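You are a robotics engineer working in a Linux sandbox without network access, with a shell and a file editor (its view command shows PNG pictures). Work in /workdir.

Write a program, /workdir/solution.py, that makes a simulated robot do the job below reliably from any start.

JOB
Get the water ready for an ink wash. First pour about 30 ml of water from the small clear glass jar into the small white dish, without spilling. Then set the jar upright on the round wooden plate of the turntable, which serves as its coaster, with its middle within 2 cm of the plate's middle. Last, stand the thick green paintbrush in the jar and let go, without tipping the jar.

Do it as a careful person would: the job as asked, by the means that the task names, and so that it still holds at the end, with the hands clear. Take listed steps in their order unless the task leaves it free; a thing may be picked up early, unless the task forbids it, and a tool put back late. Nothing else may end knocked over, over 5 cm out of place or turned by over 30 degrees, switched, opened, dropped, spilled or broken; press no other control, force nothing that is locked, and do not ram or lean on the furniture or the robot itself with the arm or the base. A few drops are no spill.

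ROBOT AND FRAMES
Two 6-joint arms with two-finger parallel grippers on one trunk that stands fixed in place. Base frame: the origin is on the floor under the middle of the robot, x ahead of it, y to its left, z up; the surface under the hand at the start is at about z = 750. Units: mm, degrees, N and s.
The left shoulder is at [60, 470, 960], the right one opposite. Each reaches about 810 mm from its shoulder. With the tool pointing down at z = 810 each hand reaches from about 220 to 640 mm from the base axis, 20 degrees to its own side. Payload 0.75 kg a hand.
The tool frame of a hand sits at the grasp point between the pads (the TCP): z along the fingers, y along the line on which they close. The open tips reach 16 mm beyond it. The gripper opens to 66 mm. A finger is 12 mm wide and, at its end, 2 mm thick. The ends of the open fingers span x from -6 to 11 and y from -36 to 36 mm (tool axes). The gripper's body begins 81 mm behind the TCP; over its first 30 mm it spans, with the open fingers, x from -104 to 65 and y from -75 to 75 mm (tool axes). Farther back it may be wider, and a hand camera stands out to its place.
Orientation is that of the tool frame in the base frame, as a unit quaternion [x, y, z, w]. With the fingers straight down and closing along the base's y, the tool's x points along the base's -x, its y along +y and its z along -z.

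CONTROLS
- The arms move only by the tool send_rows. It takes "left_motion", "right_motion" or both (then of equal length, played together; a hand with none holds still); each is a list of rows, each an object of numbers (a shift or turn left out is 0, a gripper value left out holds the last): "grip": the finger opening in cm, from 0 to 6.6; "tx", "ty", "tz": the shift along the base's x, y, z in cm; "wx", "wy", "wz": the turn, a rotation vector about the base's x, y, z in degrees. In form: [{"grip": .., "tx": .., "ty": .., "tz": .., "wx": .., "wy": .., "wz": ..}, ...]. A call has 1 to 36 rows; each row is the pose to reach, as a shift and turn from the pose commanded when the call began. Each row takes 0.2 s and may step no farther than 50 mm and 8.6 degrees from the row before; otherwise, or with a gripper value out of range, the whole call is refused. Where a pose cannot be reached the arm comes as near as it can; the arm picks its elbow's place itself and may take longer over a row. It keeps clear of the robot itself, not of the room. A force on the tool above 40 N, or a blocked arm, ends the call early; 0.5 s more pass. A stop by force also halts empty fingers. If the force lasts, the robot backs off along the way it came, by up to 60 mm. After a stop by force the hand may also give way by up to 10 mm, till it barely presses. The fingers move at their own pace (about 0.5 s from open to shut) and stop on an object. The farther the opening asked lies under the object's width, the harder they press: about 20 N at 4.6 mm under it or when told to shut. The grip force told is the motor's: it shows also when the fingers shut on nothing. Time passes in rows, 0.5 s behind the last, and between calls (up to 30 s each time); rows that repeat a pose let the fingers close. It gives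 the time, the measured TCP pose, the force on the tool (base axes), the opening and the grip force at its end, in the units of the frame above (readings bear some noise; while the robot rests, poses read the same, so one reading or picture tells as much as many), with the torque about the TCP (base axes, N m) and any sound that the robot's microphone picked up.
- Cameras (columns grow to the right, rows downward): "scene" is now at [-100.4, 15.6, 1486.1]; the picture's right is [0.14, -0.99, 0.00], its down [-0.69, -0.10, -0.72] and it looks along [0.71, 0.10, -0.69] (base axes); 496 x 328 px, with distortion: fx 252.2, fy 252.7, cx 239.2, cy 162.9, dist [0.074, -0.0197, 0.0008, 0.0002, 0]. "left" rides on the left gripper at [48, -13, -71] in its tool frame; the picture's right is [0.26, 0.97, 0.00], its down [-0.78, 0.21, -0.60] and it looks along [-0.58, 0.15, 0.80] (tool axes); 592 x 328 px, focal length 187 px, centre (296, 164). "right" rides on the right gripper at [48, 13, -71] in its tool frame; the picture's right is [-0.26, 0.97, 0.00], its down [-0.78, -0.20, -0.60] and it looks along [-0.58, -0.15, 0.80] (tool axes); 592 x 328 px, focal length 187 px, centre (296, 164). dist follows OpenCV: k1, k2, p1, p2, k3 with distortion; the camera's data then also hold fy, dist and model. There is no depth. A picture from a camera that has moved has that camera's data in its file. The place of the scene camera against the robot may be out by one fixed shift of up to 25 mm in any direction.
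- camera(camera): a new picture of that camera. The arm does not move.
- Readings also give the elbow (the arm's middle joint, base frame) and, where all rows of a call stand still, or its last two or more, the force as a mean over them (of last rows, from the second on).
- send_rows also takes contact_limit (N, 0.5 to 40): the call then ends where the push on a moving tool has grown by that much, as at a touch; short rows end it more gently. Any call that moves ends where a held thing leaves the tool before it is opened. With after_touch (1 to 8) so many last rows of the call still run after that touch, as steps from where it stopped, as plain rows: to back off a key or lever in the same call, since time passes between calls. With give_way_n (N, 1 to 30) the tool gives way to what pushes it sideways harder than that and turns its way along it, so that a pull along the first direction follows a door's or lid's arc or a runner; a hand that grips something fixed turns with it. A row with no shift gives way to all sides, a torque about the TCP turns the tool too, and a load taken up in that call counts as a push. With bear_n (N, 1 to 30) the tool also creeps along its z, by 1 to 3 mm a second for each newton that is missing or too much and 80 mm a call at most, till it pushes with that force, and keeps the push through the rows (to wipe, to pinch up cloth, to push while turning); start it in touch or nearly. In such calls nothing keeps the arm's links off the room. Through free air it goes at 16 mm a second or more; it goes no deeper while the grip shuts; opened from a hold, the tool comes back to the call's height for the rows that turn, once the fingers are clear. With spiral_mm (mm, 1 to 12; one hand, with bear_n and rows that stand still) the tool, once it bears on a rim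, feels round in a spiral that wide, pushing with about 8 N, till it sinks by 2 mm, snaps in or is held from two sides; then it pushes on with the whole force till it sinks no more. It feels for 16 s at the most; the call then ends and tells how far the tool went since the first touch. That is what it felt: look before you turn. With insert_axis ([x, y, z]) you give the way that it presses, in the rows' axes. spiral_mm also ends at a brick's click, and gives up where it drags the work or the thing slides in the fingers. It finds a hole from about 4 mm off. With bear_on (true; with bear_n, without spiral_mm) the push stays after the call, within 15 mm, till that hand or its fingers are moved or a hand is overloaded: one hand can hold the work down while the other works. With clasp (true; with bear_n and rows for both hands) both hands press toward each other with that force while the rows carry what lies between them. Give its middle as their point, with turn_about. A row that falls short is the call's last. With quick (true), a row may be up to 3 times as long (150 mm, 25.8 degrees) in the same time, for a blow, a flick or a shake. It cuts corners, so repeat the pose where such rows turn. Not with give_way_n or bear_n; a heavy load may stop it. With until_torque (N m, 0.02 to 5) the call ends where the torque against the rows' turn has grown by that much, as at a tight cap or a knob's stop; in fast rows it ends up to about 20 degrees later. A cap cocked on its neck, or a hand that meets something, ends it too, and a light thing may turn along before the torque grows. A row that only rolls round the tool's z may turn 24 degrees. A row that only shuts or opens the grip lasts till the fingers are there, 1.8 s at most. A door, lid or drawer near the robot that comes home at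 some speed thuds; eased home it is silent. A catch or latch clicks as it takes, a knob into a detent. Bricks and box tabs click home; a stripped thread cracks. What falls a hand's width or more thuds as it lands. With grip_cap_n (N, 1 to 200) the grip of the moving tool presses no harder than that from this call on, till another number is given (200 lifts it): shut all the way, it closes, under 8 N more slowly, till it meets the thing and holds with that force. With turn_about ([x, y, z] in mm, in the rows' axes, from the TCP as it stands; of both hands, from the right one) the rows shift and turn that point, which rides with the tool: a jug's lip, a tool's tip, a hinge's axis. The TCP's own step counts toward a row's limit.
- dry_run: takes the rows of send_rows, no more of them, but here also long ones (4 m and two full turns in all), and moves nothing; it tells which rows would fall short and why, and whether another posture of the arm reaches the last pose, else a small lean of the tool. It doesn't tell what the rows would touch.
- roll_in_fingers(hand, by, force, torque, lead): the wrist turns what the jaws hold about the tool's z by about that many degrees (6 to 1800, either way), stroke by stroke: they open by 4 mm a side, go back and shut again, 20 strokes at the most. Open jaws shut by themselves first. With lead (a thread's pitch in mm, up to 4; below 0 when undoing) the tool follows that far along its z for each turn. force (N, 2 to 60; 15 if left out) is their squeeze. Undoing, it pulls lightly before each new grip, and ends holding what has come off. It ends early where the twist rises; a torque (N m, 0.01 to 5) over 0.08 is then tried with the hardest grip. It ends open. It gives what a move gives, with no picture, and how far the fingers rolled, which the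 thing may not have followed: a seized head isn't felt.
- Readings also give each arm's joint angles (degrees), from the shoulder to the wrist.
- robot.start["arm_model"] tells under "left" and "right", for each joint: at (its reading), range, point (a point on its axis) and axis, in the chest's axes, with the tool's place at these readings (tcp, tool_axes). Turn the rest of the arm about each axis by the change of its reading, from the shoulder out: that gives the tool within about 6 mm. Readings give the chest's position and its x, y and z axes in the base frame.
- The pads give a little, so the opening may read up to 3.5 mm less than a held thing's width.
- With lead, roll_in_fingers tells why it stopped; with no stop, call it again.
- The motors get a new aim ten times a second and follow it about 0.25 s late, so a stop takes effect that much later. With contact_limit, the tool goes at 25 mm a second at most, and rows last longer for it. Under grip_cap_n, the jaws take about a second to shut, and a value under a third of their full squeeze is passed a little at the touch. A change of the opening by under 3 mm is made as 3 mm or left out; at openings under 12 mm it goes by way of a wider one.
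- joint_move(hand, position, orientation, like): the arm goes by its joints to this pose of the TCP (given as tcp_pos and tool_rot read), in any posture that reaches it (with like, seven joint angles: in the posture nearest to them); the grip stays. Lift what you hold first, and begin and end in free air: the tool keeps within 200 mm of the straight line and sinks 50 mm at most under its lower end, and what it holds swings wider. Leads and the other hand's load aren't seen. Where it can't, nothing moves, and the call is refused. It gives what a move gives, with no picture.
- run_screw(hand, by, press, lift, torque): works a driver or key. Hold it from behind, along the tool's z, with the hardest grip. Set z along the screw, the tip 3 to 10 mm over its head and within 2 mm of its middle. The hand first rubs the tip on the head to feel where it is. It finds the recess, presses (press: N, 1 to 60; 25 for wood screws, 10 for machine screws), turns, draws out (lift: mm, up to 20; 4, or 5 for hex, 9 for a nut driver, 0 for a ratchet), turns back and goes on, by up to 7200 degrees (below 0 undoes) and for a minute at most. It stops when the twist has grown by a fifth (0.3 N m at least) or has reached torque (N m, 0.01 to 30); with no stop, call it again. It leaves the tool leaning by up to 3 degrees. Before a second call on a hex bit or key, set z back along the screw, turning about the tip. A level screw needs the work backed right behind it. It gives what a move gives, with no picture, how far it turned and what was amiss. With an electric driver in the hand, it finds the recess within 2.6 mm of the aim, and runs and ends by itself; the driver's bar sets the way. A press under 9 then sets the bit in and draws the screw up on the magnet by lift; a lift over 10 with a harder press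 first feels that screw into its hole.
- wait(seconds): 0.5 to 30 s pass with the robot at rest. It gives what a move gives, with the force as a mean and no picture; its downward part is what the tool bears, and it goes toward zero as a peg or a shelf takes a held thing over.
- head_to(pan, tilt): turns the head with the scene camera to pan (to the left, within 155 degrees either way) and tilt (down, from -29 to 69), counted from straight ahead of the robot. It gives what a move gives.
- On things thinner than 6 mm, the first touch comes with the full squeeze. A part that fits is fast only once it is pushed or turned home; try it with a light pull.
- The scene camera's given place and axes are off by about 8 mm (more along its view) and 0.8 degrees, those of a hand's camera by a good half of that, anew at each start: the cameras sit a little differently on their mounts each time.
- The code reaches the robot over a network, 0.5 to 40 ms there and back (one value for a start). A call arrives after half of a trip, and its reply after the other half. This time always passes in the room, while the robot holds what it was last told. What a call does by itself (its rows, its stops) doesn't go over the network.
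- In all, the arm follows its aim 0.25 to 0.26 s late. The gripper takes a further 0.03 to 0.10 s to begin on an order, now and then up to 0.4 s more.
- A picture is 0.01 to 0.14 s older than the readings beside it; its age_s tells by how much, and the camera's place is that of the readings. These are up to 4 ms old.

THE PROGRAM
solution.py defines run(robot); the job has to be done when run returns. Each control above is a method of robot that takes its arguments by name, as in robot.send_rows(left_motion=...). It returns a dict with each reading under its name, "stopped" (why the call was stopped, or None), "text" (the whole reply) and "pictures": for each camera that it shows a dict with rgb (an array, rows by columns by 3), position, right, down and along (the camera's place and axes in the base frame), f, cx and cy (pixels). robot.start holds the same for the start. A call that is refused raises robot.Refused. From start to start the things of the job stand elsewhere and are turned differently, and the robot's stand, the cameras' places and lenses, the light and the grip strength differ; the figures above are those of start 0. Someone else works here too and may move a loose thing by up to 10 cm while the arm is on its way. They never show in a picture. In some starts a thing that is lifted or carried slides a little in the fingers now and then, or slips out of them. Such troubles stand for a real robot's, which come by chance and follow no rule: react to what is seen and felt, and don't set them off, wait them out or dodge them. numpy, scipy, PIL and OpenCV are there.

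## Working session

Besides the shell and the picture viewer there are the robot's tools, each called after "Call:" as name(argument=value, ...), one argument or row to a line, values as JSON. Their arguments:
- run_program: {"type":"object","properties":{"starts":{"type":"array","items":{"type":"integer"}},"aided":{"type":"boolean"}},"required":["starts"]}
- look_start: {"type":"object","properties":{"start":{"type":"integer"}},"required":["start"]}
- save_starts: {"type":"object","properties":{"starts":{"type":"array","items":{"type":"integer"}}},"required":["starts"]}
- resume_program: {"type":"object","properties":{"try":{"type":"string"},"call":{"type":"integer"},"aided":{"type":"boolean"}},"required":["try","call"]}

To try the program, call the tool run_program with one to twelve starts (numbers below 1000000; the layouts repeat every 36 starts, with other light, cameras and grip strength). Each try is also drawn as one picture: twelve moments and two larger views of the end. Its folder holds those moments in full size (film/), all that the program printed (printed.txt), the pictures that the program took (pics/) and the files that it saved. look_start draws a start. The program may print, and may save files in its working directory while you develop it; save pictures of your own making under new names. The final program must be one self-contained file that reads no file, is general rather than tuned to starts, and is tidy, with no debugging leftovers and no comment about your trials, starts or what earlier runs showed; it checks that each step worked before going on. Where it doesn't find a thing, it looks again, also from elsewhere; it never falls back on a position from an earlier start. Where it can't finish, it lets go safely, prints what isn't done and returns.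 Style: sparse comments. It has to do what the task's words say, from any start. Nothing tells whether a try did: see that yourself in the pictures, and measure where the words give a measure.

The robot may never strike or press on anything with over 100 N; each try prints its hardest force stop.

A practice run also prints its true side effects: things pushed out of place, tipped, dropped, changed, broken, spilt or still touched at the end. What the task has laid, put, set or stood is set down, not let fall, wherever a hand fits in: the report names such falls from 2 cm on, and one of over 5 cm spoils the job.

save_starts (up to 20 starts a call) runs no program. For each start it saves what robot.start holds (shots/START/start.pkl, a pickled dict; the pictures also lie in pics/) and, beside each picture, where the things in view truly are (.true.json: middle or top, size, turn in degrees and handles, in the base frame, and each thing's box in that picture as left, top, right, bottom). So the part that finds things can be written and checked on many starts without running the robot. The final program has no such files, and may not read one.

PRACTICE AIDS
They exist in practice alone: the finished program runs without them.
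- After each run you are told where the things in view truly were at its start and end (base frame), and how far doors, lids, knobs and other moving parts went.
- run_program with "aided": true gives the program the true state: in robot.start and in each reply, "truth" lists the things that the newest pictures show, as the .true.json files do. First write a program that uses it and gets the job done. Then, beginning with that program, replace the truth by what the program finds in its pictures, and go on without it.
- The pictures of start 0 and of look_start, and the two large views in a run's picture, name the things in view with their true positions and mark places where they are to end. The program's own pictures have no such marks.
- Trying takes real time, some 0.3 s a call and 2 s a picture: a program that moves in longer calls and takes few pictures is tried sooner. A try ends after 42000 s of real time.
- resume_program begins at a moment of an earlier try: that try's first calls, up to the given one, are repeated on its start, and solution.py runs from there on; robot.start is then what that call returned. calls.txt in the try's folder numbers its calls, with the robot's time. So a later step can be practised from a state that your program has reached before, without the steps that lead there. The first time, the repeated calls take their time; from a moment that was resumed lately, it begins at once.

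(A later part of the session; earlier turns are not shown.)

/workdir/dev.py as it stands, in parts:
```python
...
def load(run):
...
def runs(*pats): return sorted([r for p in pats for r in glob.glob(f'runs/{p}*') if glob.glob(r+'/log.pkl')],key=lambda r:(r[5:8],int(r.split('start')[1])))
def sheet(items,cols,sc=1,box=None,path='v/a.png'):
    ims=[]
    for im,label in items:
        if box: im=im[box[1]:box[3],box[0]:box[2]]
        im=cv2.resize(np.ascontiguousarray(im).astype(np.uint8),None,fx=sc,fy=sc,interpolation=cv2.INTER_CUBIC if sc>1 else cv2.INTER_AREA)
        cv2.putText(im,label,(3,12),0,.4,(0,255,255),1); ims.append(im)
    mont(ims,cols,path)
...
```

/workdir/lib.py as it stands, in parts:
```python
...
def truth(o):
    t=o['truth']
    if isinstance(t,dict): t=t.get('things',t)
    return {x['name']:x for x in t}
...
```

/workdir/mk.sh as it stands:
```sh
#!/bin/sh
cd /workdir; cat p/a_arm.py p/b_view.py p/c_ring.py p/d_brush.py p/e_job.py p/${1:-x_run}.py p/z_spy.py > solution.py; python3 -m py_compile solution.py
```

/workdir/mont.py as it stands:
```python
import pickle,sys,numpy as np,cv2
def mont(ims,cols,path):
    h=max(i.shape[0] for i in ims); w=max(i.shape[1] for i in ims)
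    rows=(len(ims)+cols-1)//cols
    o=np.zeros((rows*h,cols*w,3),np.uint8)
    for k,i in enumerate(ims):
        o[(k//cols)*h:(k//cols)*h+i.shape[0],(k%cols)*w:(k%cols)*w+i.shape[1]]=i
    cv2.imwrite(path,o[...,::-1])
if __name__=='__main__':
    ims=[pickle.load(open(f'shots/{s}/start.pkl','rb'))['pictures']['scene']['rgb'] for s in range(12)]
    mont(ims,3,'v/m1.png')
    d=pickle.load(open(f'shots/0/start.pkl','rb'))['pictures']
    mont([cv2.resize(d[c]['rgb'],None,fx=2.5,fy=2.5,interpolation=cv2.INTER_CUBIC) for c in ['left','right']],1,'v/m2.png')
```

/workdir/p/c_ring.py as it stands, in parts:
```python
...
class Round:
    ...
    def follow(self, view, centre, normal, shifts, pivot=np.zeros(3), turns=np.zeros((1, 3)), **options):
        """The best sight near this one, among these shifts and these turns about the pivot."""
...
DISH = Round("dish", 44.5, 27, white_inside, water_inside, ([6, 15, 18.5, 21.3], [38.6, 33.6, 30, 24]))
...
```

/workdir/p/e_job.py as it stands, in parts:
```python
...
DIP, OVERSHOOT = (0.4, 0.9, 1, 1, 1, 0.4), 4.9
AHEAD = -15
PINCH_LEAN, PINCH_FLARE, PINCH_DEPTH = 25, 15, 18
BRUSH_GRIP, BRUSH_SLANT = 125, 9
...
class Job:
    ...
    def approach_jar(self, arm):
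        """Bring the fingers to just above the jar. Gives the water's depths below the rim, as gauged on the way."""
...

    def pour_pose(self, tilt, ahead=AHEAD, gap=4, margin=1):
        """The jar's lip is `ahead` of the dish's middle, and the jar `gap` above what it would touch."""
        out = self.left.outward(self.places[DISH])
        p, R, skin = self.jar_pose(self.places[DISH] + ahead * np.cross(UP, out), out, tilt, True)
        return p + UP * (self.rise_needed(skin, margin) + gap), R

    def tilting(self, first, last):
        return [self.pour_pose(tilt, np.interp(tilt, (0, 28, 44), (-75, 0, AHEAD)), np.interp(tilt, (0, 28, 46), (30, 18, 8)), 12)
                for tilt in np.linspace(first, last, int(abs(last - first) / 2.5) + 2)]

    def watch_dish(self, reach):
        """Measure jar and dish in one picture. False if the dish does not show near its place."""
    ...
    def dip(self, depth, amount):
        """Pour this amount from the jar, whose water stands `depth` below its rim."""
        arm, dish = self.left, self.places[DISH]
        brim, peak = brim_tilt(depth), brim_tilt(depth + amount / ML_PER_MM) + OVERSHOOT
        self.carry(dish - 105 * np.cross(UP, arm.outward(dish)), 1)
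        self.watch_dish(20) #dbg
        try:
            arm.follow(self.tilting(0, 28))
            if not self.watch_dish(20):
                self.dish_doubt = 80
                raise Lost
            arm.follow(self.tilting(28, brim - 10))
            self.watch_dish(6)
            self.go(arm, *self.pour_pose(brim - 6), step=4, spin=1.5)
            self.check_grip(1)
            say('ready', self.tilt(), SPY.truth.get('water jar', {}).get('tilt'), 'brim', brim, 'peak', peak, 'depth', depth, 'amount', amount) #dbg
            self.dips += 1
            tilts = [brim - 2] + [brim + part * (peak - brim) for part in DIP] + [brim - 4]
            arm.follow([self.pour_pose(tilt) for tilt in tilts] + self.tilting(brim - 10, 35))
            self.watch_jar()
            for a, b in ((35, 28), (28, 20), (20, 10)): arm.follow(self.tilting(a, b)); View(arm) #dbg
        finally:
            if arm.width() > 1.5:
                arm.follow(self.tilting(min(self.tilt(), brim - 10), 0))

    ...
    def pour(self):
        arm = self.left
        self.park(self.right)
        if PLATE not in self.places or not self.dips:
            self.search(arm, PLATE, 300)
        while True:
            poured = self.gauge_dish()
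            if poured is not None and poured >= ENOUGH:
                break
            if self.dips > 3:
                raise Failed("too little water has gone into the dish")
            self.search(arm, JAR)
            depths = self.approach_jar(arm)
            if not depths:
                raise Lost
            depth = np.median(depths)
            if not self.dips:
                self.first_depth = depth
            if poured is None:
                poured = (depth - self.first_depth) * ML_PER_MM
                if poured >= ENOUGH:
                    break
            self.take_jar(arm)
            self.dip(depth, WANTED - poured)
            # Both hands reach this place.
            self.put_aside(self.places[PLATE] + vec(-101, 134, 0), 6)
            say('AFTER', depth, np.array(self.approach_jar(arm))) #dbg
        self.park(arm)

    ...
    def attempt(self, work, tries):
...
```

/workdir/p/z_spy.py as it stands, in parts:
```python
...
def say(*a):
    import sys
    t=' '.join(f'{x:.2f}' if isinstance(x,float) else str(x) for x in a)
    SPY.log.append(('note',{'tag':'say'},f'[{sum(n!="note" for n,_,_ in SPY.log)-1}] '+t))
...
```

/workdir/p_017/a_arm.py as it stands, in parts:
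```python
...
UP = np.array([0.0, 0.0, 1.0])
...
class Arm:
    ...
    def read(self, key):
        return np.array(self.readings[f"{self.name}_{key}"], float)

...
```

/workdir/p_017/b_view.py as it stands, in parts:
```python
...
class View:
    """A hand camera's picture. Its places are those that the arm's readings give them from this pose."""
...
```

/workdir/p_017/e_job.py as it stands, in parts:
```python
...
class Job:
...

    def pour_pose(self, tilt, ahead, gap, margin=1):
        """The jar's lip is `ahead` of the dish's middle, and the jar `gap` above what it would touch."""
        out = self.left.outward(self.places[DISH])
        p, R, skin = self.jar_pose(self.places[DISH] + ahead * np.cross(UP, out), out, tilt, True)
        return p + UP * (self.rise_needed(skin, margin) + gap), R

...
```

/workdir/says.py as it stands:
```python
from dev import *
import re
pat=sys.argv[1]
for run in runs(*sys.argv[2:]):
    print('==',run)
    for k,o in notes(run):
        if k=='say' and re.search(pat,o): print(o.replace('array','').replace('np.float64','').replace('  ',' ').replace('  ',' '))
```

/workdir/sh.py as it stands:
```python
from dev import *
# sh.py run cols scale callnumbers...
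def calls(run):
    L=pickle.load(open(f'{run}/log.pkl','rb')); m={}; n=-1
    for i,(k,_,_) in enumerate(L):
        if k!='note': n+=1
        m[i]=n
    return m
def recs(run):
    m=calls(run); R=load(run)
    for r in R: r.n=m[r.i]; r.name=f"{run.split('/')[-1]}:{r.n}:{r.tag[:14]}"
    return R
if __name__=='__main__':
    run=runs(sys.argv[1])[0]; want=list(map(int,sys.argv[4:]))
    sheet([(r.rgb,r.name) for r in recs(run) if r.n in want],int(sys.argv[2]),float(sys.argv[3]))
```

Call:
run_program(
  starts=[36,37,38,39],
  aided=true,
)

```text
start 36: the program ran to its end; ended at 260 s after 213 calls; force stops 0; side effects: none; picture: runs/018_start36/film.png
truly, at the start (base frame, mm): water jar middle [446.0, 110.0, 794.0], turned -104.0 degrees; mixing dish middle [560.0, 257.0, 765.0], turned -76.0 degrees; turntable top [470.0, -50.0, 795.0], turned -90.0 degrees; ink brush middle [470.0, -200.0, 756.0], turned -90.0 degrees; turntable plate middle [470.0, -50.0, 788.0], turned to -0.0 degrees (shut 0.0, open 360.0)
truly, at the end (base frame, mm): water jar middle [469.0, -50.0, 839.0], turned -129.0 degrees; mixing dish middle [560.0, 257.0, 765.0], turned -76.0 degrees; ink brush middle [472.0, -32.0, 880.0], turned -64.0 degrees
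truly, parts that move: turntable plate turns from 0 (shut) to 360 (open) degrees: -0 at the start, -6.1 to -0 on the way, -4.7 at the end
recover 173 ['place_brush', 'take_brush', 'go']
   STOP 174 stopped in row 1 (right hand): the held thing left the tool; the commanded pose is now the measured one

start 37: the program ran to its end; ended at 185 s after 140 calls; force stops 0; side effects: none; picture: runs/018_start37/film.png
truly, at the start (base frame, mm): water jar middle [373.0, 127.0, 794.0], turned 153.0 degrees; mixing dish middle [558.0, 302.0, 765.0], turned -18.0 degrees; turntable top [470.0, -100.0, 795.0], turned -90.0 degrees; ink brush middle [470.0, -250.0, 756.0], turned -90.0 degrees; turntable plate middle [470.0, -100.0, 788.0], turned to -0.0 degrees (shut 0.0, open 360.0)
truly, at the end (base frame, mm): water jar middle [472.0, -99.0, 839.0], turned 136.0 degrees; mixing dish middle [558.0, 302.0, 765.0], turned -18.0 degrees; turntable top [470.0, -100.0, 795.0], turned -98.0 degrees; ink brush middle [474.0, -80.0, 880.0], turned -74.0 degrees
truly, parts that move: turntable plate turns from 0 (shut) to 360 (open) degrees: -0 at the start, -8.4 to -0 on the way, -8.4 at the end

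start 38: the program ran to its end; ended at 211 s after 162 calls; force stops 0; side effects: none; picture: runs/018_start38/film.png
truly, at the start (base frame, mm): water jar middle [408.0, 38.0, 794.0], turned 32.0 degrees; mixing dish middle [510.0, 286.0, 765.0], turned -79.0 degrees; turntable top [470.0, -100.0, 795.0], turned -90.0 degrees; ink brush middle [470.0, -250.0, 756.0], turned -90.0 degrees; turntable plate middle [470.0, -100.0, 788.0], turned to -0.0 degrees (shut 0.0, open 360.0)
truly, at the end (base frame, mm): water jar middle [470.0, -102.0, 839.0], turned 10.0 degrees; mixing dish middle [510.0, 286.0, 765.0], turned -79.0 degrees; turntable top [470.0, -100.0, 795.0], turned -100.0 degrees; ink brush middle [486.0, -93.0, 880.0], turned -2.0 degrees
truly, parts that move: turntable plate turns from 0 (shut) to 360 (open) degrees: -0 at the start, -10.2 to -0 on the way, -10.2 at the end

start 39: the program ran to its end; ended at 212 s after 170 calls; force stops 0; side effects: something was spilt; picture: runs/018_start39/film.png
truly, at the start (base frame, mm): water jar middle [337.0, 164.0, 794.0], turned 26.0 degrees; mixing dish middle [511.0, 272.0, 765.0], turned -147.0 degrees; turntable top [420.0, -50.0, 795.0], turned -90.0 degrees; ink brush middle [420.0, -200.0, 756.0], turned -90.0 degrees; turntable plate middle [420.0, -50.0, 788.0], turned to -0.0 degrees (shut 0.0, open 360.0)
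truly, at the end (base frame, mm): water jar middle [422.0, -46.0, 839.0], turned -3.0 degrees; mixing dish middle [511.0, 272.0, 765.0], turned -147.0 degrees; turntable top [420.0, -50.0, 795.0], turned -97.0 degrees; ink brush middle [433.0, -31.0, 880.0], turned 14.0 degrees
truly, parts that move: turntable plate turns from 0 (shut) to 360 (open) degrees: -0 at the start, -7.5 to -0 on the way, -7.4 at the end
```

```bash
cd /workdir && python3 says.py 'ready|GAUGE|AFTER|\] plate|offset|hang|end|  tilt|\] dish|RECOV' 018 | cut -c1-170; grep -il spil runs/018*/*.txt; ls runs/018_start39; tail -3 runs/018_start39/calls.txt
```

```text
== runs/018_start36
[31] dish 0.82 [12.3 -7. 4.9]
[31] tilt 0.69 1 jar-dish error [-1.3 5.2 -4.9]
[33] dish 0.68 [3.3 3. 1.9]
[33] tilt 28.08 28 jar-dish error [-3.2 3.5 -4.6]
[35] dish 0.61 [ 1.1 1.8 -1.4]
[35] tilt 42.78 43 jar-dish error [-1.7 2.1 -2. ]
[38] ready 47.37 48 brim 53.50 peak 63.66 depth 38.24 amount 30
[66] AFTER 38.24 [45.3 46.4 45.7]
[70] GAUGE 1.00 11.99 28.74
[97] plate 0.36 [ -0.8 19.1 -12. ] [ -0.7 -10.8 48.7]
[106] offset [ 3.7 12.7 0. ] [ 2. 10. 51.]
[121] plate 0.38 [ 4.6 20.3 -18.7] [ -5.9 -17.6 54.9]
[132] offset [ 7.2 23.5 0. ] [ 5. 21. 51.]
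[148] plate 0.45 [1.5 0.8 0.6] [ 0.8 -0.4 35.6]
[157] offset [-0.3 0.3 0. ] [-1. -1. 51.]
[173] RECOVER [' File "solution.py", line 609, in go', ' raise Lost'] ['attempt', 'work', 'place_brush', 'take_brush', 'go']
[198] hang [ -1.4 -8. -15.6] [ 1.3 -0.2 0. ] [-4.8 3.9 -3.5] [[472.0, -23.0, 1009.0], 9, [914.0, 1104.0]] [469.0, -51.0, 839.0]
[202] hang [-0.2 -1.3 -1.7] [ 1.5 -0.3 0. ] [-4.3 5.4 -3. ] [[472.0, -31.0, 996.0], 9, [900.0, 1091.0]] [469.0, -51.0, 839.0]
[209] end True [[472.0, -32.0, 880.0], 32, [794.0, 966.0]]
[212] offset [1.8 3.5 0. ] [-1. 0. 51.]
== runs/018_start37
[32] dish 0.95 [ 4. -4.4 3.5]
[32] tilt 0.28 0 jar-dish error [ 0.4 2. -4.3]
[34] dish 0.70 [ 2.1 3.7 -0.8]
[34] tilt 27.25 28 jar-dish error [-0.1 1.2 -4. ]
[36] dish 0.59 [-0.4 1.2 -2.1]
[36] tilt 44.14 44 jar-dish error [-0.6 -0.6 -2.6]
[37] ready 47.57 47 brim 53.47 peak 63.63 depth 38.20 amount 30
[62] AFTER 38.20 [45.6 45.3 45.5]
[66] GAUGE 0.99 12.43 27.02
[94] plate 0.42 [ 0.3 0.4 -0.2] [ 1.3 -0.5 35.5]
[102] offset [5.8 3. 0. ] [ 2. 1. 51.]
[125] hang [ -0.9 -3.8 -23.3] [-1.4 0.3 0. ] [-10.7 -5.1 -1.5] [[477.0, -72.0, 1017.0], 12, [922.0, 1111.0]] [472.0, -99.0, 839.0]
[129] hang [-0.4 -1.6 -1.8] [-1.5 0.4 -0. ] [-10.9 -4.1 -1.8] [[477.0, -75.0, 994.0], 12, [899.0, 1089.0]] [472.0, -99.0, 839.0]
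[136] end True [[474.0, -80.0, 880.0], 32, [794.0, 965.0]]
[139] offset [4.9 3.6 0. ] [ 2. 1. 51.]
== runs/018_start38
[32] dish 0.85 [ 0.6 -4.4 5.2]
[32] tilt 1.61 2 jar-dish error [ 1.1 1.6 -4.6]
[34] dish 0.62 [ 2.3 -1.4 -0.4]
[34] tilt 27.29 27 jar-dish error [-1.3 1.1 -2.4]
[36] dish 0.43 [ 0.6 0.6 -0.7]
[36] tilt 43.57 43 jar-dish error [-1.1 0.4 -2.8]
[37] ready 47.82 47 brim 53.97 peak 64.01 depth 38.91 amount 30
[62] AFTER 38.91 [46.1 46.1 46.7]
[66] GAUGE 0.99 12.51 26.73
[93] plate 0.35 [ 17.5 17.3 -18.8] [ -6.7 -19.2 57. ]
[101] offset [13.1 22.5 0. ] [ 8. 18. 51.]
[116] plate 0.52 [11.6 1.2 1.8] [ 1.9 0.2 36.1]
[124] offset [3.3 0.7 0. ] [ 0. -2. 51.]
[148] hang [ 2.3 10.5 -14.2] [-4.1 0.9 -0. ] [10.5 -6.9 -3.9] [[462.0, -74.0, 1013.0], 12, [918.0, 1108.0]] [470.0, -102.0, 839.0]
[151] hang [-0.2 -1.1 3.3] [-3.8 0.8 0. ] [ 9.8 -3.9 0.6] [[465.0, -64.0, 998.0], 12, [903.0, 1093.0]] [470.0, -102.0, 839.0]
[158] end True [[486.0, -93.0, 880.0], 32, [794.0, 966.0]]
[161] offset [4.1 1.8 0. ] [ 0. -2. 51.]
== runs/018_start39
[33] dish 0.66 [ 5.9 -7.1 2.9]
[33] tilt 0.73 1 jar-dish error [-3.2 3.1 -1.5]
[35] dish 0.49 [1. 1.2 2. ]
[35] tilt 27.48 28 jar-dish error [-1.4 2.8 -3.4]
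[37] dish 0.28 [-3.6 4.3 10.9]
[37] tilt 42.84 44 jar-dish error [-1.2 4.2 -4.3]
[40] ready 47.66 49 brim 53.83 peak 63.90 depth 38.70 amount 30
[67] AFTER 38.70 [47.5 47.1 47.3]
[71] GAUGE 1.00 11.28 31.54
[97] plate 0.36 [ 9.3 22.9 -24.2] [ -1.8 -21.9 61. ]
[105] offset [ 8.3 28.4 0. ] [ 3. 23. 51.]
[120] plate 0.50 [13.6 2.1 -0. ] [-1.3 -1.1 36.1]
[131] offset [2.9 7.1 0. ] [ 2. 4. 51.]
[156] hang [ 1.6 18.3 -5. ] [-5.9 0.5 0. ] [ -4.8 -14.6 -3.2] [[412.0, -16.0, 1007.0], 13, [913.0, 1102.0]] [422.0, -46.0, 839.0]
[160] hang [-0.3 -2.9 3.3] [-5.4 0.5 0. ] [ -4.5 -14.2 -3.2] [[413.0, 2.0, 1002.0], 13, [907.0, 1096.0]] [422.0, -46.0, 839.0]
[166] end True [[433.0, -31.0, 880.0], 31, [794.0, 967.0]]
[169] offset [3.5 7.4 0. ] [ 2. 4. 51.]
calls.txt
film
film.png
log.pkl
pics
printed.txt
solution.py
168 209.2 s send_rows
169 209.2 s camera
170 212.3 s send_rows
```

View /workdir/runs/018_start39/film.png

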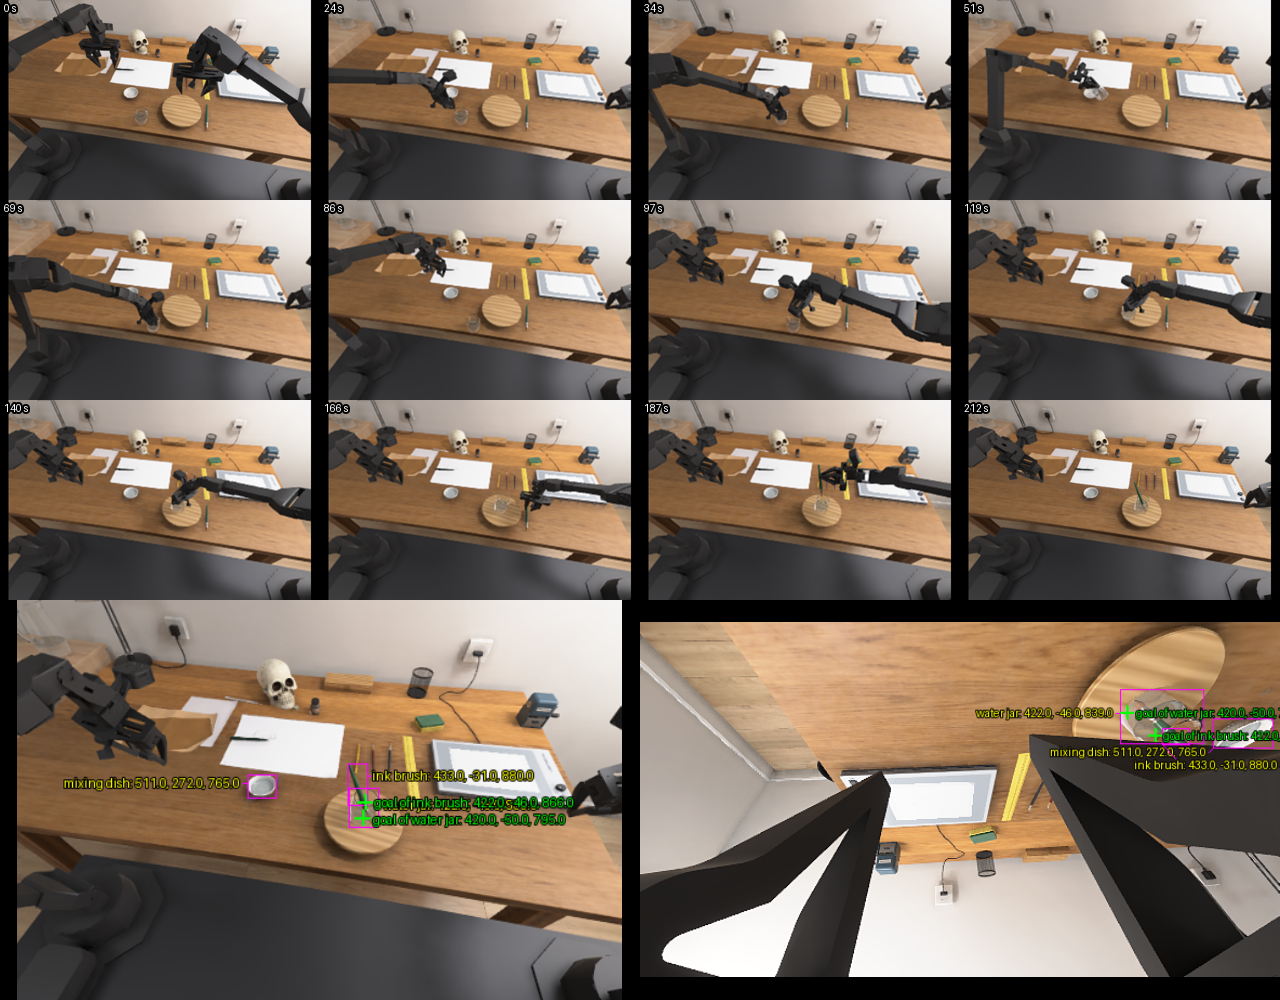

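```bash
cd /workdir && rm -f v/a.png && python3 -c "
from sh import *
it=[]
for run in runs('018','017'):
    rs=[r for r in recs(run) if r.tag.startswith('search<gauge') or (run[5:8]=='017' and r.n in(59,62))]
    r=rs[-1]; it.append((r.rgb,r.name))
sheet(it,3,2.6,(190,0,420,180))
"
```

```text
(no output)
```

View /workdir/v/a.png

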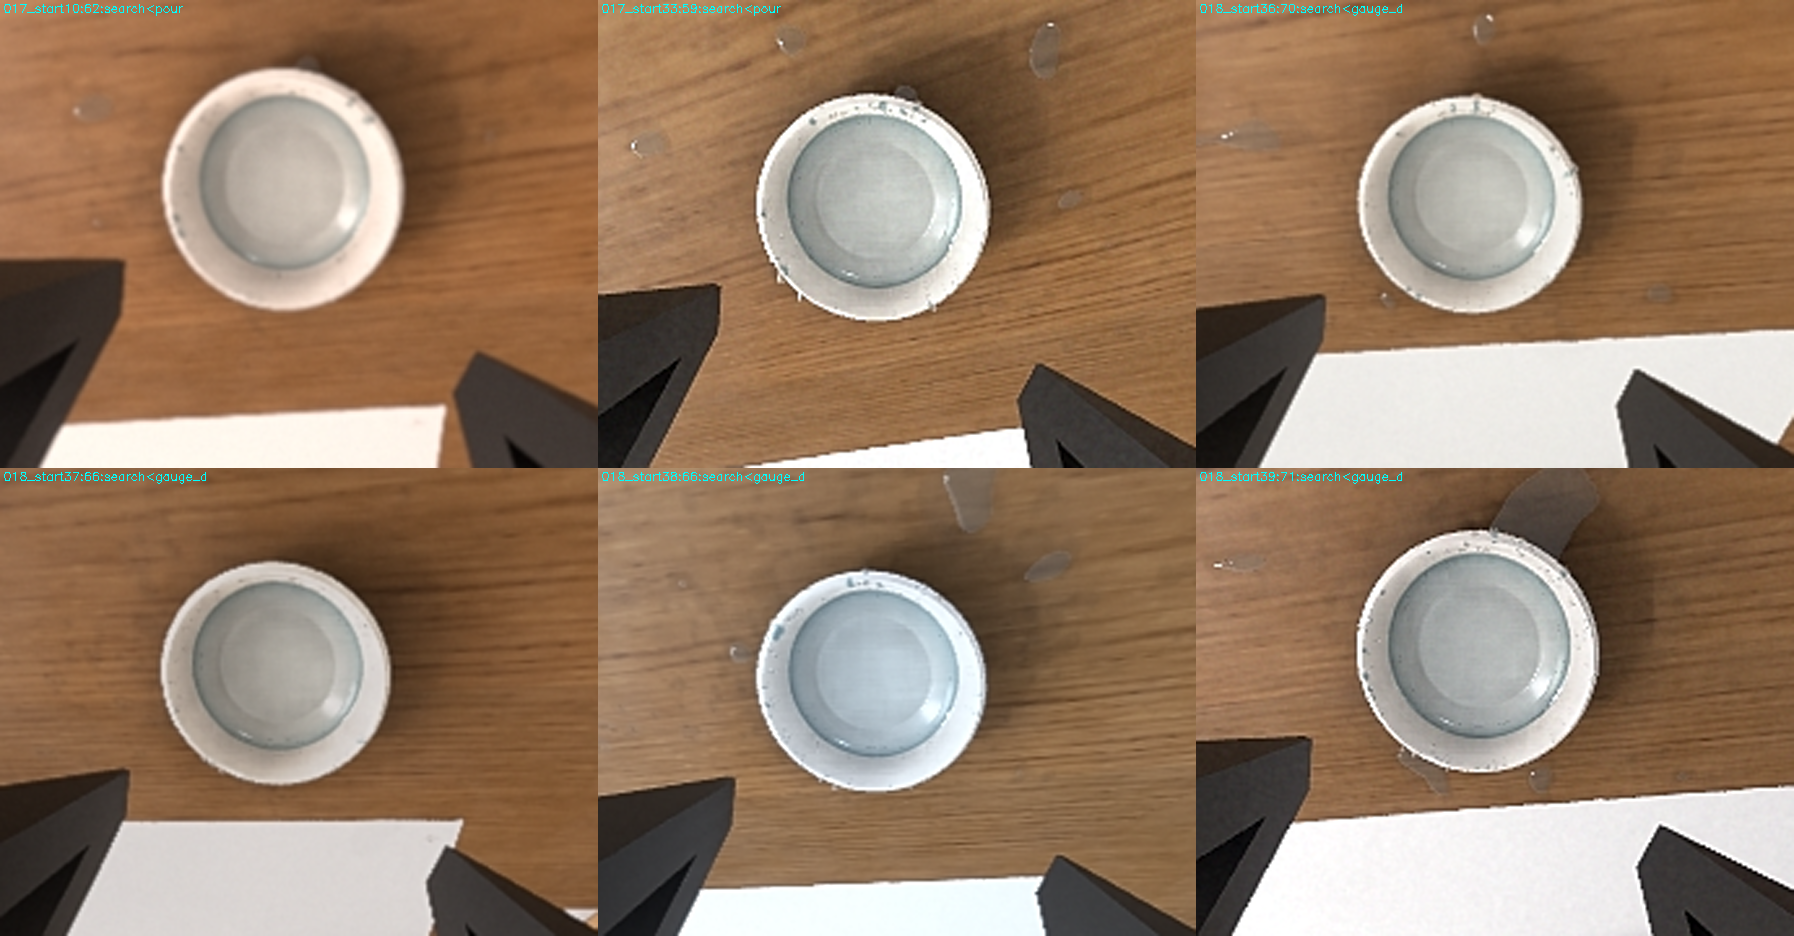

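```bash
cd /workdir && for r in 007_start0 008_start0 009_start0 010_start0 012_start2 013_start2; do echo "== $r $(wc -l < runs/$r/solution.py) calls $(wc -l < runs/$r/calls.txt)"; head -c 500 runs/$r/printed.txt; done; sed -n '/^def run/,$p' runs/010_start0/solution.py | head -70
```

```text
== 007_start0 134 calls 67
lip in tool [ -3.9  52.8 -12.3]
 l t 14.6 [421.8  91.3 924.4] err [ 1.8 -1.7  0.6] [-0.1  0.2  0.1] F [-0.2, -1.1, -12.3] w 5.3 20.1 [47.  22.4 88.  -2.3 48.2  5.1]  
rlook r t 16.7 [438.   86.3 846.4] err [ 38.  -23.7 -13.6] [ 1.9  4.8 -7.5] F [4.3, 8.9, 0.5] w 66.0 0.0 [55.9 46.4 74.2 -1.9  8.1  8.5] stopped in row 5 (right hand): the force on the tool passed its limit at 40 N (the readings are from after the stop) (hand on the other arm); the commanded pose is now the measured one ['stops so == 008_start0 129 calls 22
lip in tool [ -3.9  52.8 -12.3]
 l t 14.6 [421.7  91.3 924. ] err [ 1.7 -1.7  0.2] [-0.1  0.2  0.1] F [-0.3, -1.1, -12.2] w 5.3 20.1 [47.  22.4 88.  -2.3 48.1  5.1]  
th0 l t 16.9 [538.5 206.9 894.6] err [-1.   0.2 -0.3] [0.3 0.2 0.3] F [-17.6, 6.9, -2.7] w 5.3 19.6 [24.1 28.5 85.2 18.2 45.5 -6.5]  
th40 l t 20.3 [546.3 219.1 900.5] err [1.6 0.2 0.9] [ 0.1 -0.1  1.6] F [-12.1, 1.5, 0.3] w 5.3 19.7 [ 10.   36.3  85.6  67.   62.4 -36.9]  
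  true tilt 40 lip along/side/height [-2.1 -3.7 81.1]
th47 == 009_start0 127 calls 35
52 l t 23.3 [554.3 227.6 872.5] err [-0.6 -0.5 -0.6] [ 0.   0.1 -0.1] F [-18.0, 1.6, 2.1] w 5.3 20.3 [  6.5  45.9  80.9  76.   72.1 -42.4]  
  true tilt 52 lip along/side/height [-1.2 -1.  44.2]
56.0 l t 27.1 [556.3 230.9 871. ] err [ 0.2 -0.   0.9] [-0.3 -0.2  0.2] F [-16.9, 0.6, 2.1] w 5.3 20.8 [  5.6  47.9  80.1  79.2  74.9 -43.4]  
  true tilt 56 lip along/side/height [-0.6 -0.1 41.6]
61.0 l t 31.6 [557.8 234.4 867.2] err [ 0.1 -0.3  0.5] [-0.   0.2  0.1] F [-17.8, 1.5, 4.9] w 5.3 20.1 [  4.== 010_start0 124 calls 29
52 l t 23.3 [555.2 227.4 872.5] err [ 0.3 -0.7 -0.6] [ 0.  -0.1 -0.2] F [-18.6, 0.8, 2.7] w 5.3 20.1 [  6.5  46.1  80.6  76.   72.1 -42.3]  
  true tilt 52 lip along/side/height [-0.8 -0.1 44.2]
46 l t 25.4 [551.1 224.1 876.5] err [-2.  0. -2.] [-0.3  0.9  0. ] F [19.8, -2.1, -12.0] w 5.3 19.7 [  7.9  42.8  82.4  71.9  68.1 -40.6]  
  true tilt 47 lip along/side/height [-1.2 -2.3 51.8]
 l t 29.2 [526.1 154.2 895.5] err [3.2 1.2 0.7] [ 0.5  0.1 -1.6] F [-0.4, 0.6, -11.1] w 5.3 20.0 [30.2 31.1 80.== 012_start2 694 calls 1
Traceback (most recent call last):
  File "solution.py", line 692, in run
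    try: _run(s)
         ~~~~^^^
  File "solution.py", line 643, in run
    j.search(j.left,PLATE,300); j.search(j.left,DISH,200)
    ~~~~~~~~^^^^^^^^^^^^^^^^^^
  File "solution.py", line 456, in search
    for spot in [self.places[kind]] * (kind in self.places) + sweep:
                 ~~~~~~~~~~~^^^^^^
KeyError: <<run_path>.Round object at 0x7ff59ee94a50>
== 013_start2 694 calls 32
Traceback (most recent call last):
  File "solution.py", line 692, in run
    try: _run(s)
         ~~~~^^^
  File "solution.py", line 644, in run
    j.take_jar(j.left); j.pour(); j.to_plate(j.left); j.jar_offset(j.left); j.park(j.left)
                        ~~~~~~^^
  File "solution.py", line 597, in pour
    self.watch_dish()
    ~~~~~~~~~~~~~~~^^
  File "solution.py", line 582, in watch_dish
    raise Lost
<run_path>.Lost
def run(robot):
    b=Bot(robot); b.arm['left'].play=np.array(ST['play'])
    dish=A(560,257,779); R=np.array(ST['R']); off=np.array(ST['off']); corr=np.array(ST['corr'])
    d2=unit([dish[0]-60,dish[1]-470,0]); l2=np.cross(Z,d2)
    def P(th,x,gap):
        S=rv(-d2*(th+15))@R; t=np.radians(min(th,62))
        h=min((45+x)/np.tan(t)+6/np.sin(t),88*np.cos(t)+6*np.sin(t))+gap
        return dish+Z*h+l2*x-S@off+corr,S
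    def look(c='left'):
        b.cam(c); j=truth(b.last)['water jar']; t=np.radians(j['tilt'])
        lip=np.array(j['centre'])+(44*np.sin(t)+29*np.cos(t))*l2+Z*(44*np.cos(t)-29*np.sin(t))
        e=lip-np.array(truth(b.last)['mixing dish']['centre'])-Z*14
        print('  true tilt',j['tilt'],'lip along/side/height',A(e@l2,e@d2,e[2]))
    def seq(ths,x,gap,**k): b.path('left',[P(t,x,gap) for t in ths],tag=str(ths[-1]),**k)
    try:
        VARIANT(b,seq,look)
        S=rv(-d2*15)@R
        b.move('left',dish+Z*110-l2*60-S@off+corr,S,about=off,v=15,w=3); b.wait(3); b.cam('left','after')
    finally:
        b.save()
def VARIANT(b,seq,look):
    seq([48,49,50,51,52],0,3); look()
    seq([58,64,65,65,65,58,50,46],0,3); look()
```

```bash
cd /workdir && grep 'true tilt' runs/008_start0/printed.txt runs/009_start0/printed.txt; sed -n '/^def VARIANT/,$p' runs/009_start0/solution.py; cat runs/009_start0/calls.txt | tail -22 | tr '\n' ';'; ls runs/009_start0/pics | grep png | tr '\n' ' '; ls runs/010_start0/pics | grep png | tr '\n' ' '
```

```text
runs/008_start0/printed.txt:  true tilt 40 lip along/side/height [-2.1 -3.7 81.1]
runs/008_start0/printed.txt:  true tilt 47 lip along/side/height [-2.  -4.2 60.8]
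runs/009_start0/printed.txt:  true tilt 52 lip along/side/height [-1.2 -1.  44.2]
runs/009_start0/printed.txt:  true tilt 56 lip along/side/height [-0.6 -0.1 41.6]
runs/009_start0/printed.txt:  true tilt 61 lip along/side/height [-1.2 -1.  34. ]
runs/009_start0/printed.txt:  true tilt 61 lip along/side/height [-0.8 -0.1 34. ]
runs/009_start0/printed.txt:  true tilt 46 lip along/side/height [ 0.9 -2.2 54.7]
def VARIANT(b,seq,look):
    seq([48,49,50,51,52],0,3); look()
    seq(list(np.arange(52.25,56.1,.25)),0,3); look()
    seq(list(np.arange(56.25,61.1,.25)),0,3); look()
    b.wait(2); look()
    seq([58,54,50,46],0,6); look()
14 13.1 s camera;15 13.1 s camera;16 14.6 s send_rows;17 16.9 s send_rows;18 16.9 s camera;19 20.3 s send_rows;20 20.3 s camera;21 21.8 s send_rows;22 21.8 s camera;23 23.3 s send_rows;24 23.3 s camera;25 27.1 s send_rows;26 27.1 s camera;27 31.6 s send_rows;28 31.6 s camera;29 34.1 s wait;30 34.1 s camera;31 35.5 s send_rows;32 35.5 s camera;33 39.2 s send_rows;34 42.7 s wait;35 42.7 s camera;028_left.png 030_left.png 033_left.png 035_left.png 038_left.png 040_left.png 044_left.png 029_left.png 031_left.png 033_left.png 037_left.png 
```

```bash
cd /workdir && rm -f v/a.png && python3 -c "
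from dev import *
it=[(cv2.imread(f)[...,::-1],f[5:8]+f[-13:]) for f in sorted(glob.glob('runs/009_start0/pics/*.png'))[2:]+sorted(glob.glob('runs/010_start0/pics/*.png'))[-1:]]
sheet(it,3,1.7,(250,0,592,300))
"
```

```text
(no output)
```

View /workdir/v/a.png

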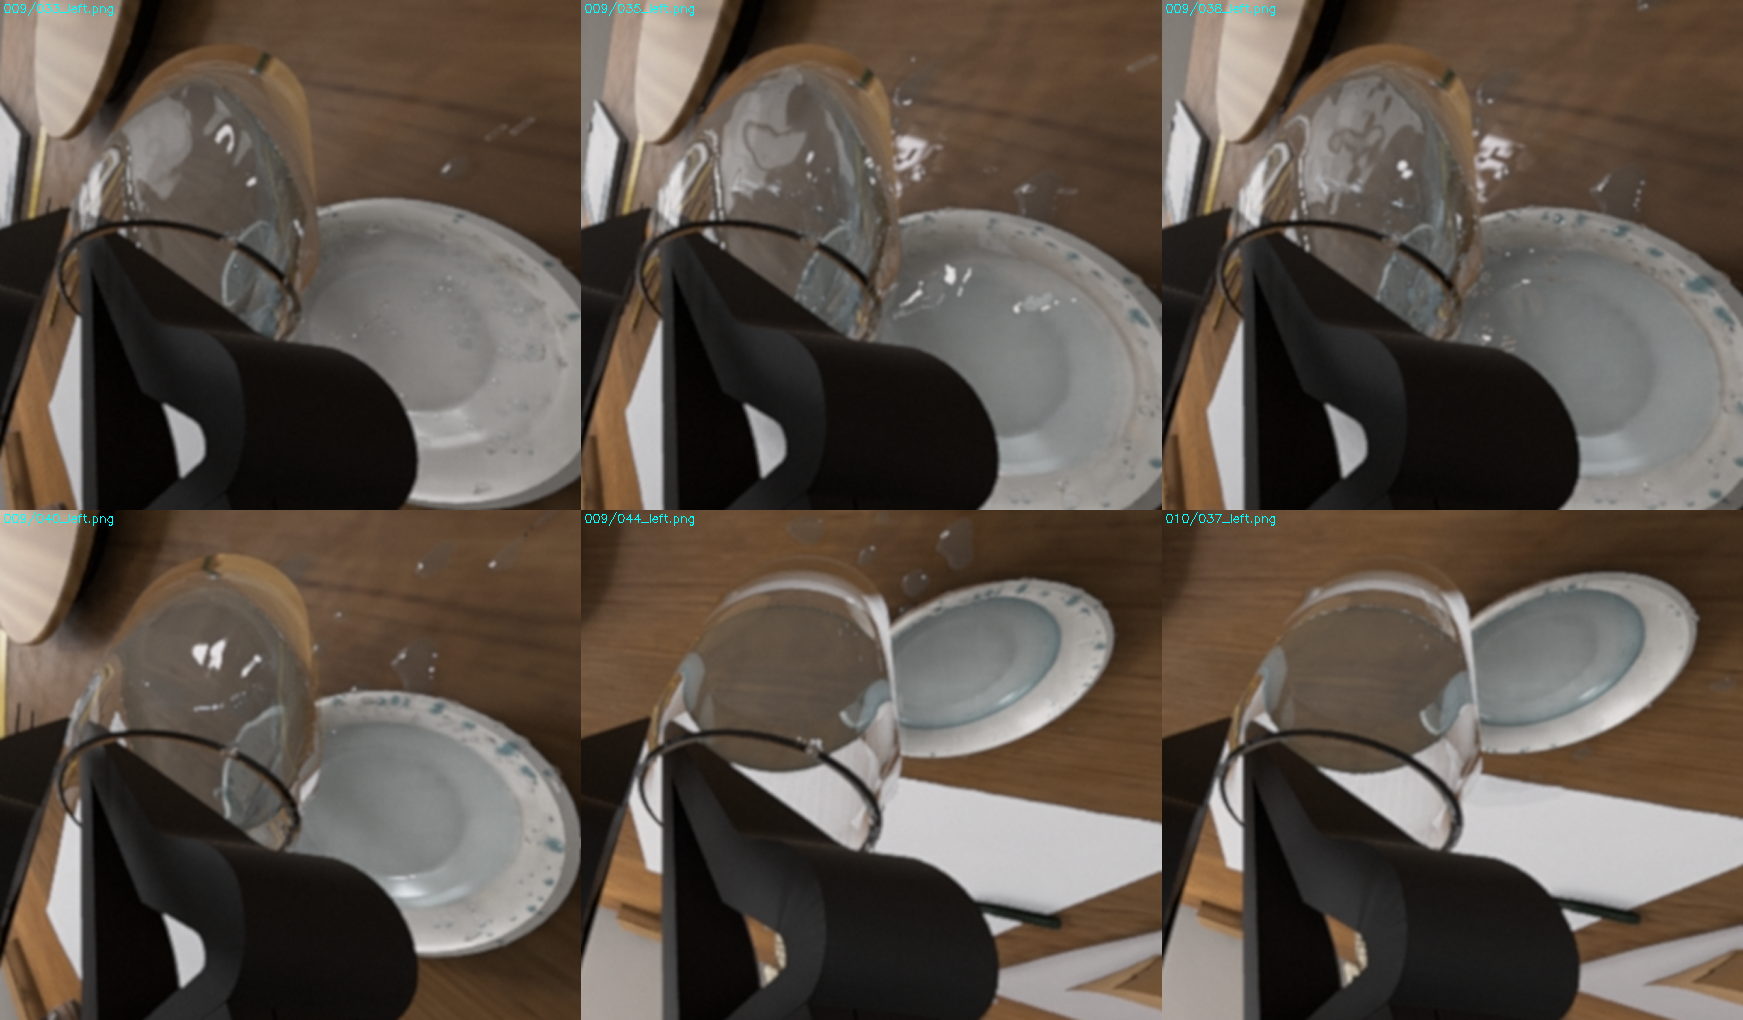

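```bash
cd /workdir && ls shots | tr '\n' ' '; cat > lay.py <<'E'
import json,glob
L={}
for d in glob.glob('shots/*'):
    T={}
    for f in glob.glob(d+'/pics/*.true.json'):
        for x in json.load(open(f))['things']: T[x['name']]=x
    L[int(d[6:])%36]={k:[int(a) for a in (v.get('centre') or v.get('top'))[:2]] for k,v in T.items()}
if __name__=='__main__':
    for k in sorted(L): print(k,L[k].get('water jar'),L[k].get('mixing dish'),L[k].get('turntable plate'),end=' | ')
E
python3 lay.py
cat > mkp.py <<'E'
import sys,os
from lay import L
def build(plan):
    V={tuple(L[s%36]['mixing dish']):v for s,v in plan.items()}
    open('p/x_pour.py','w').write('''
VARS=%r
def run(robot):
    v=VARS[tuple(int(a) for a in robot.truth['mixing dish']['centre'][:2])]
    globals().update(v); globals()['ENOUGH']=v.get('ENOUGH',1)
    job=Job(robot); say('VAR',v)
    job.attempt(job.pour,6)
'''%V)
    os.system('./mk.sh x_pour')
E
python3 - <<'E'
s=open('p/e_job.py').read()
s=s.replace('AHEAD = -15\n','AHEAD, GAP, SIDE = -15, 2, 0\n')
s=s.replace('def pour_pose(self, tilt, ahead=AHEAD, gap=4, margin=1):','def pour_pose(self, tilt, ahead, gap, margin=1):')
s=s.replace('self.pour_pose(brim - 6)','self.pour_pose(brim - 6, AHEAD, GAP)').replace('[self.pour_pose(tilt) for','[self.pour_pose(tilt, AHEAD, GAP) for')
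s=s.replace('self.places[DISH] + ahead * np.cross(UP, out), out','self.places[DISH] + ahead * np.cross(UP, out) + SIDE * out, out')
s=s.replace("            for a, b in ((35, 28), (28, 20), (20, 10)): arm.follow(self.tilting(a, b)); View(arm) #dbg\n","")
s=s.replace("            say('AFTER', depth, np.array(self.approach_jar(arm))) #dbg\n","")
s=s.replace("        self.watch_dish(20) #dbg\n","        self.watch_dish(20)\n")
open('p/e_job.py','w').write(s)
from mkp import build
V=[dict(AHEAD=-25),dict(AHEAD=-3),dict(DIP=(.3,.45,.6,.72,.83,.92,1,1,.4),OVERSHOOT=4.7)]
build({s:V[i%3] for i,s in enumerate(range(40,52))})
E
```

```text
0 1 10 11 12 13 14 15 16 17 18 19 2 20 21 22 23 24 25 26 27 28 29 3 30 31 32 33 34 35 4 5 6 7 8 9 0 [446, 110] [560, 257] [470, -50] | 1 [373, 127] [558, 302] [470, -100] | 2 [408, 38] [510, 286] [470, -100] | 3 [337, 164] [511, 272] [420, -50] | 4 [360, 80] [578, 336] [470, -100] | 5 [629, 137] [528, 305] [520, -100] | 6 [412, 49] [366, 220] [470, -100] | 7 [518, 61] [576, 248] [520, -100] | 8 [552, 129] [495, 264] [470, -100] | 9 [479, 96] [536, 228] [470, -50] | 10 [492, 65] [506, 271] [470, -150] | 11 [550, 73] [398, 314] [470, -100] | 12 [467, 70] [372, 345] [420, -100] | 13 [577, 110] [401, 268] [470, -100] | 14 [411, 146] [359, 347] [420, -50] | 15 [402, 96] [547, 302] [470, -150] | 16 [559, 96] [423, 292] [470, -100] | 17 [377, 104] [487, 263] [470, -50] | 18 [519, 156] [534, 320] [520, -50] | 19 [582, 249] [545, 396] [520, -50] | 20 [488, 59] [525, 208] [470, -150] | 21 [551, 87] [551, 234] [470, -100] | 22 [444, 154] [455, 290] [470, -150] | 23 [496, 102] [550, 289] [520, -100] | 24 [527, 107] [477, 230] [470, -100] | 25 [376, 141] [471, 328] [470, -100] | 26 [573, 146] [371, 346] [470, -50] | 27 [338, 121] [494, 99] [420, -100] | 28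 [429, 172] [583, 265] [520, -100] | 29 [570, 94] [542, 245] [520, -50] | 30 [435, 83] [460, 202] [470, -100] | 31 [470, 159] [379, 284] [420, -50] | 32 [436, 77] [574, 304] [470, -150] | 33 [322, 125] [431, 242] [420, -150] | 34 [375, 97] [509, 245] [420, -150] | 35 [374, 143] [388, 323] [470, -100] | 
```

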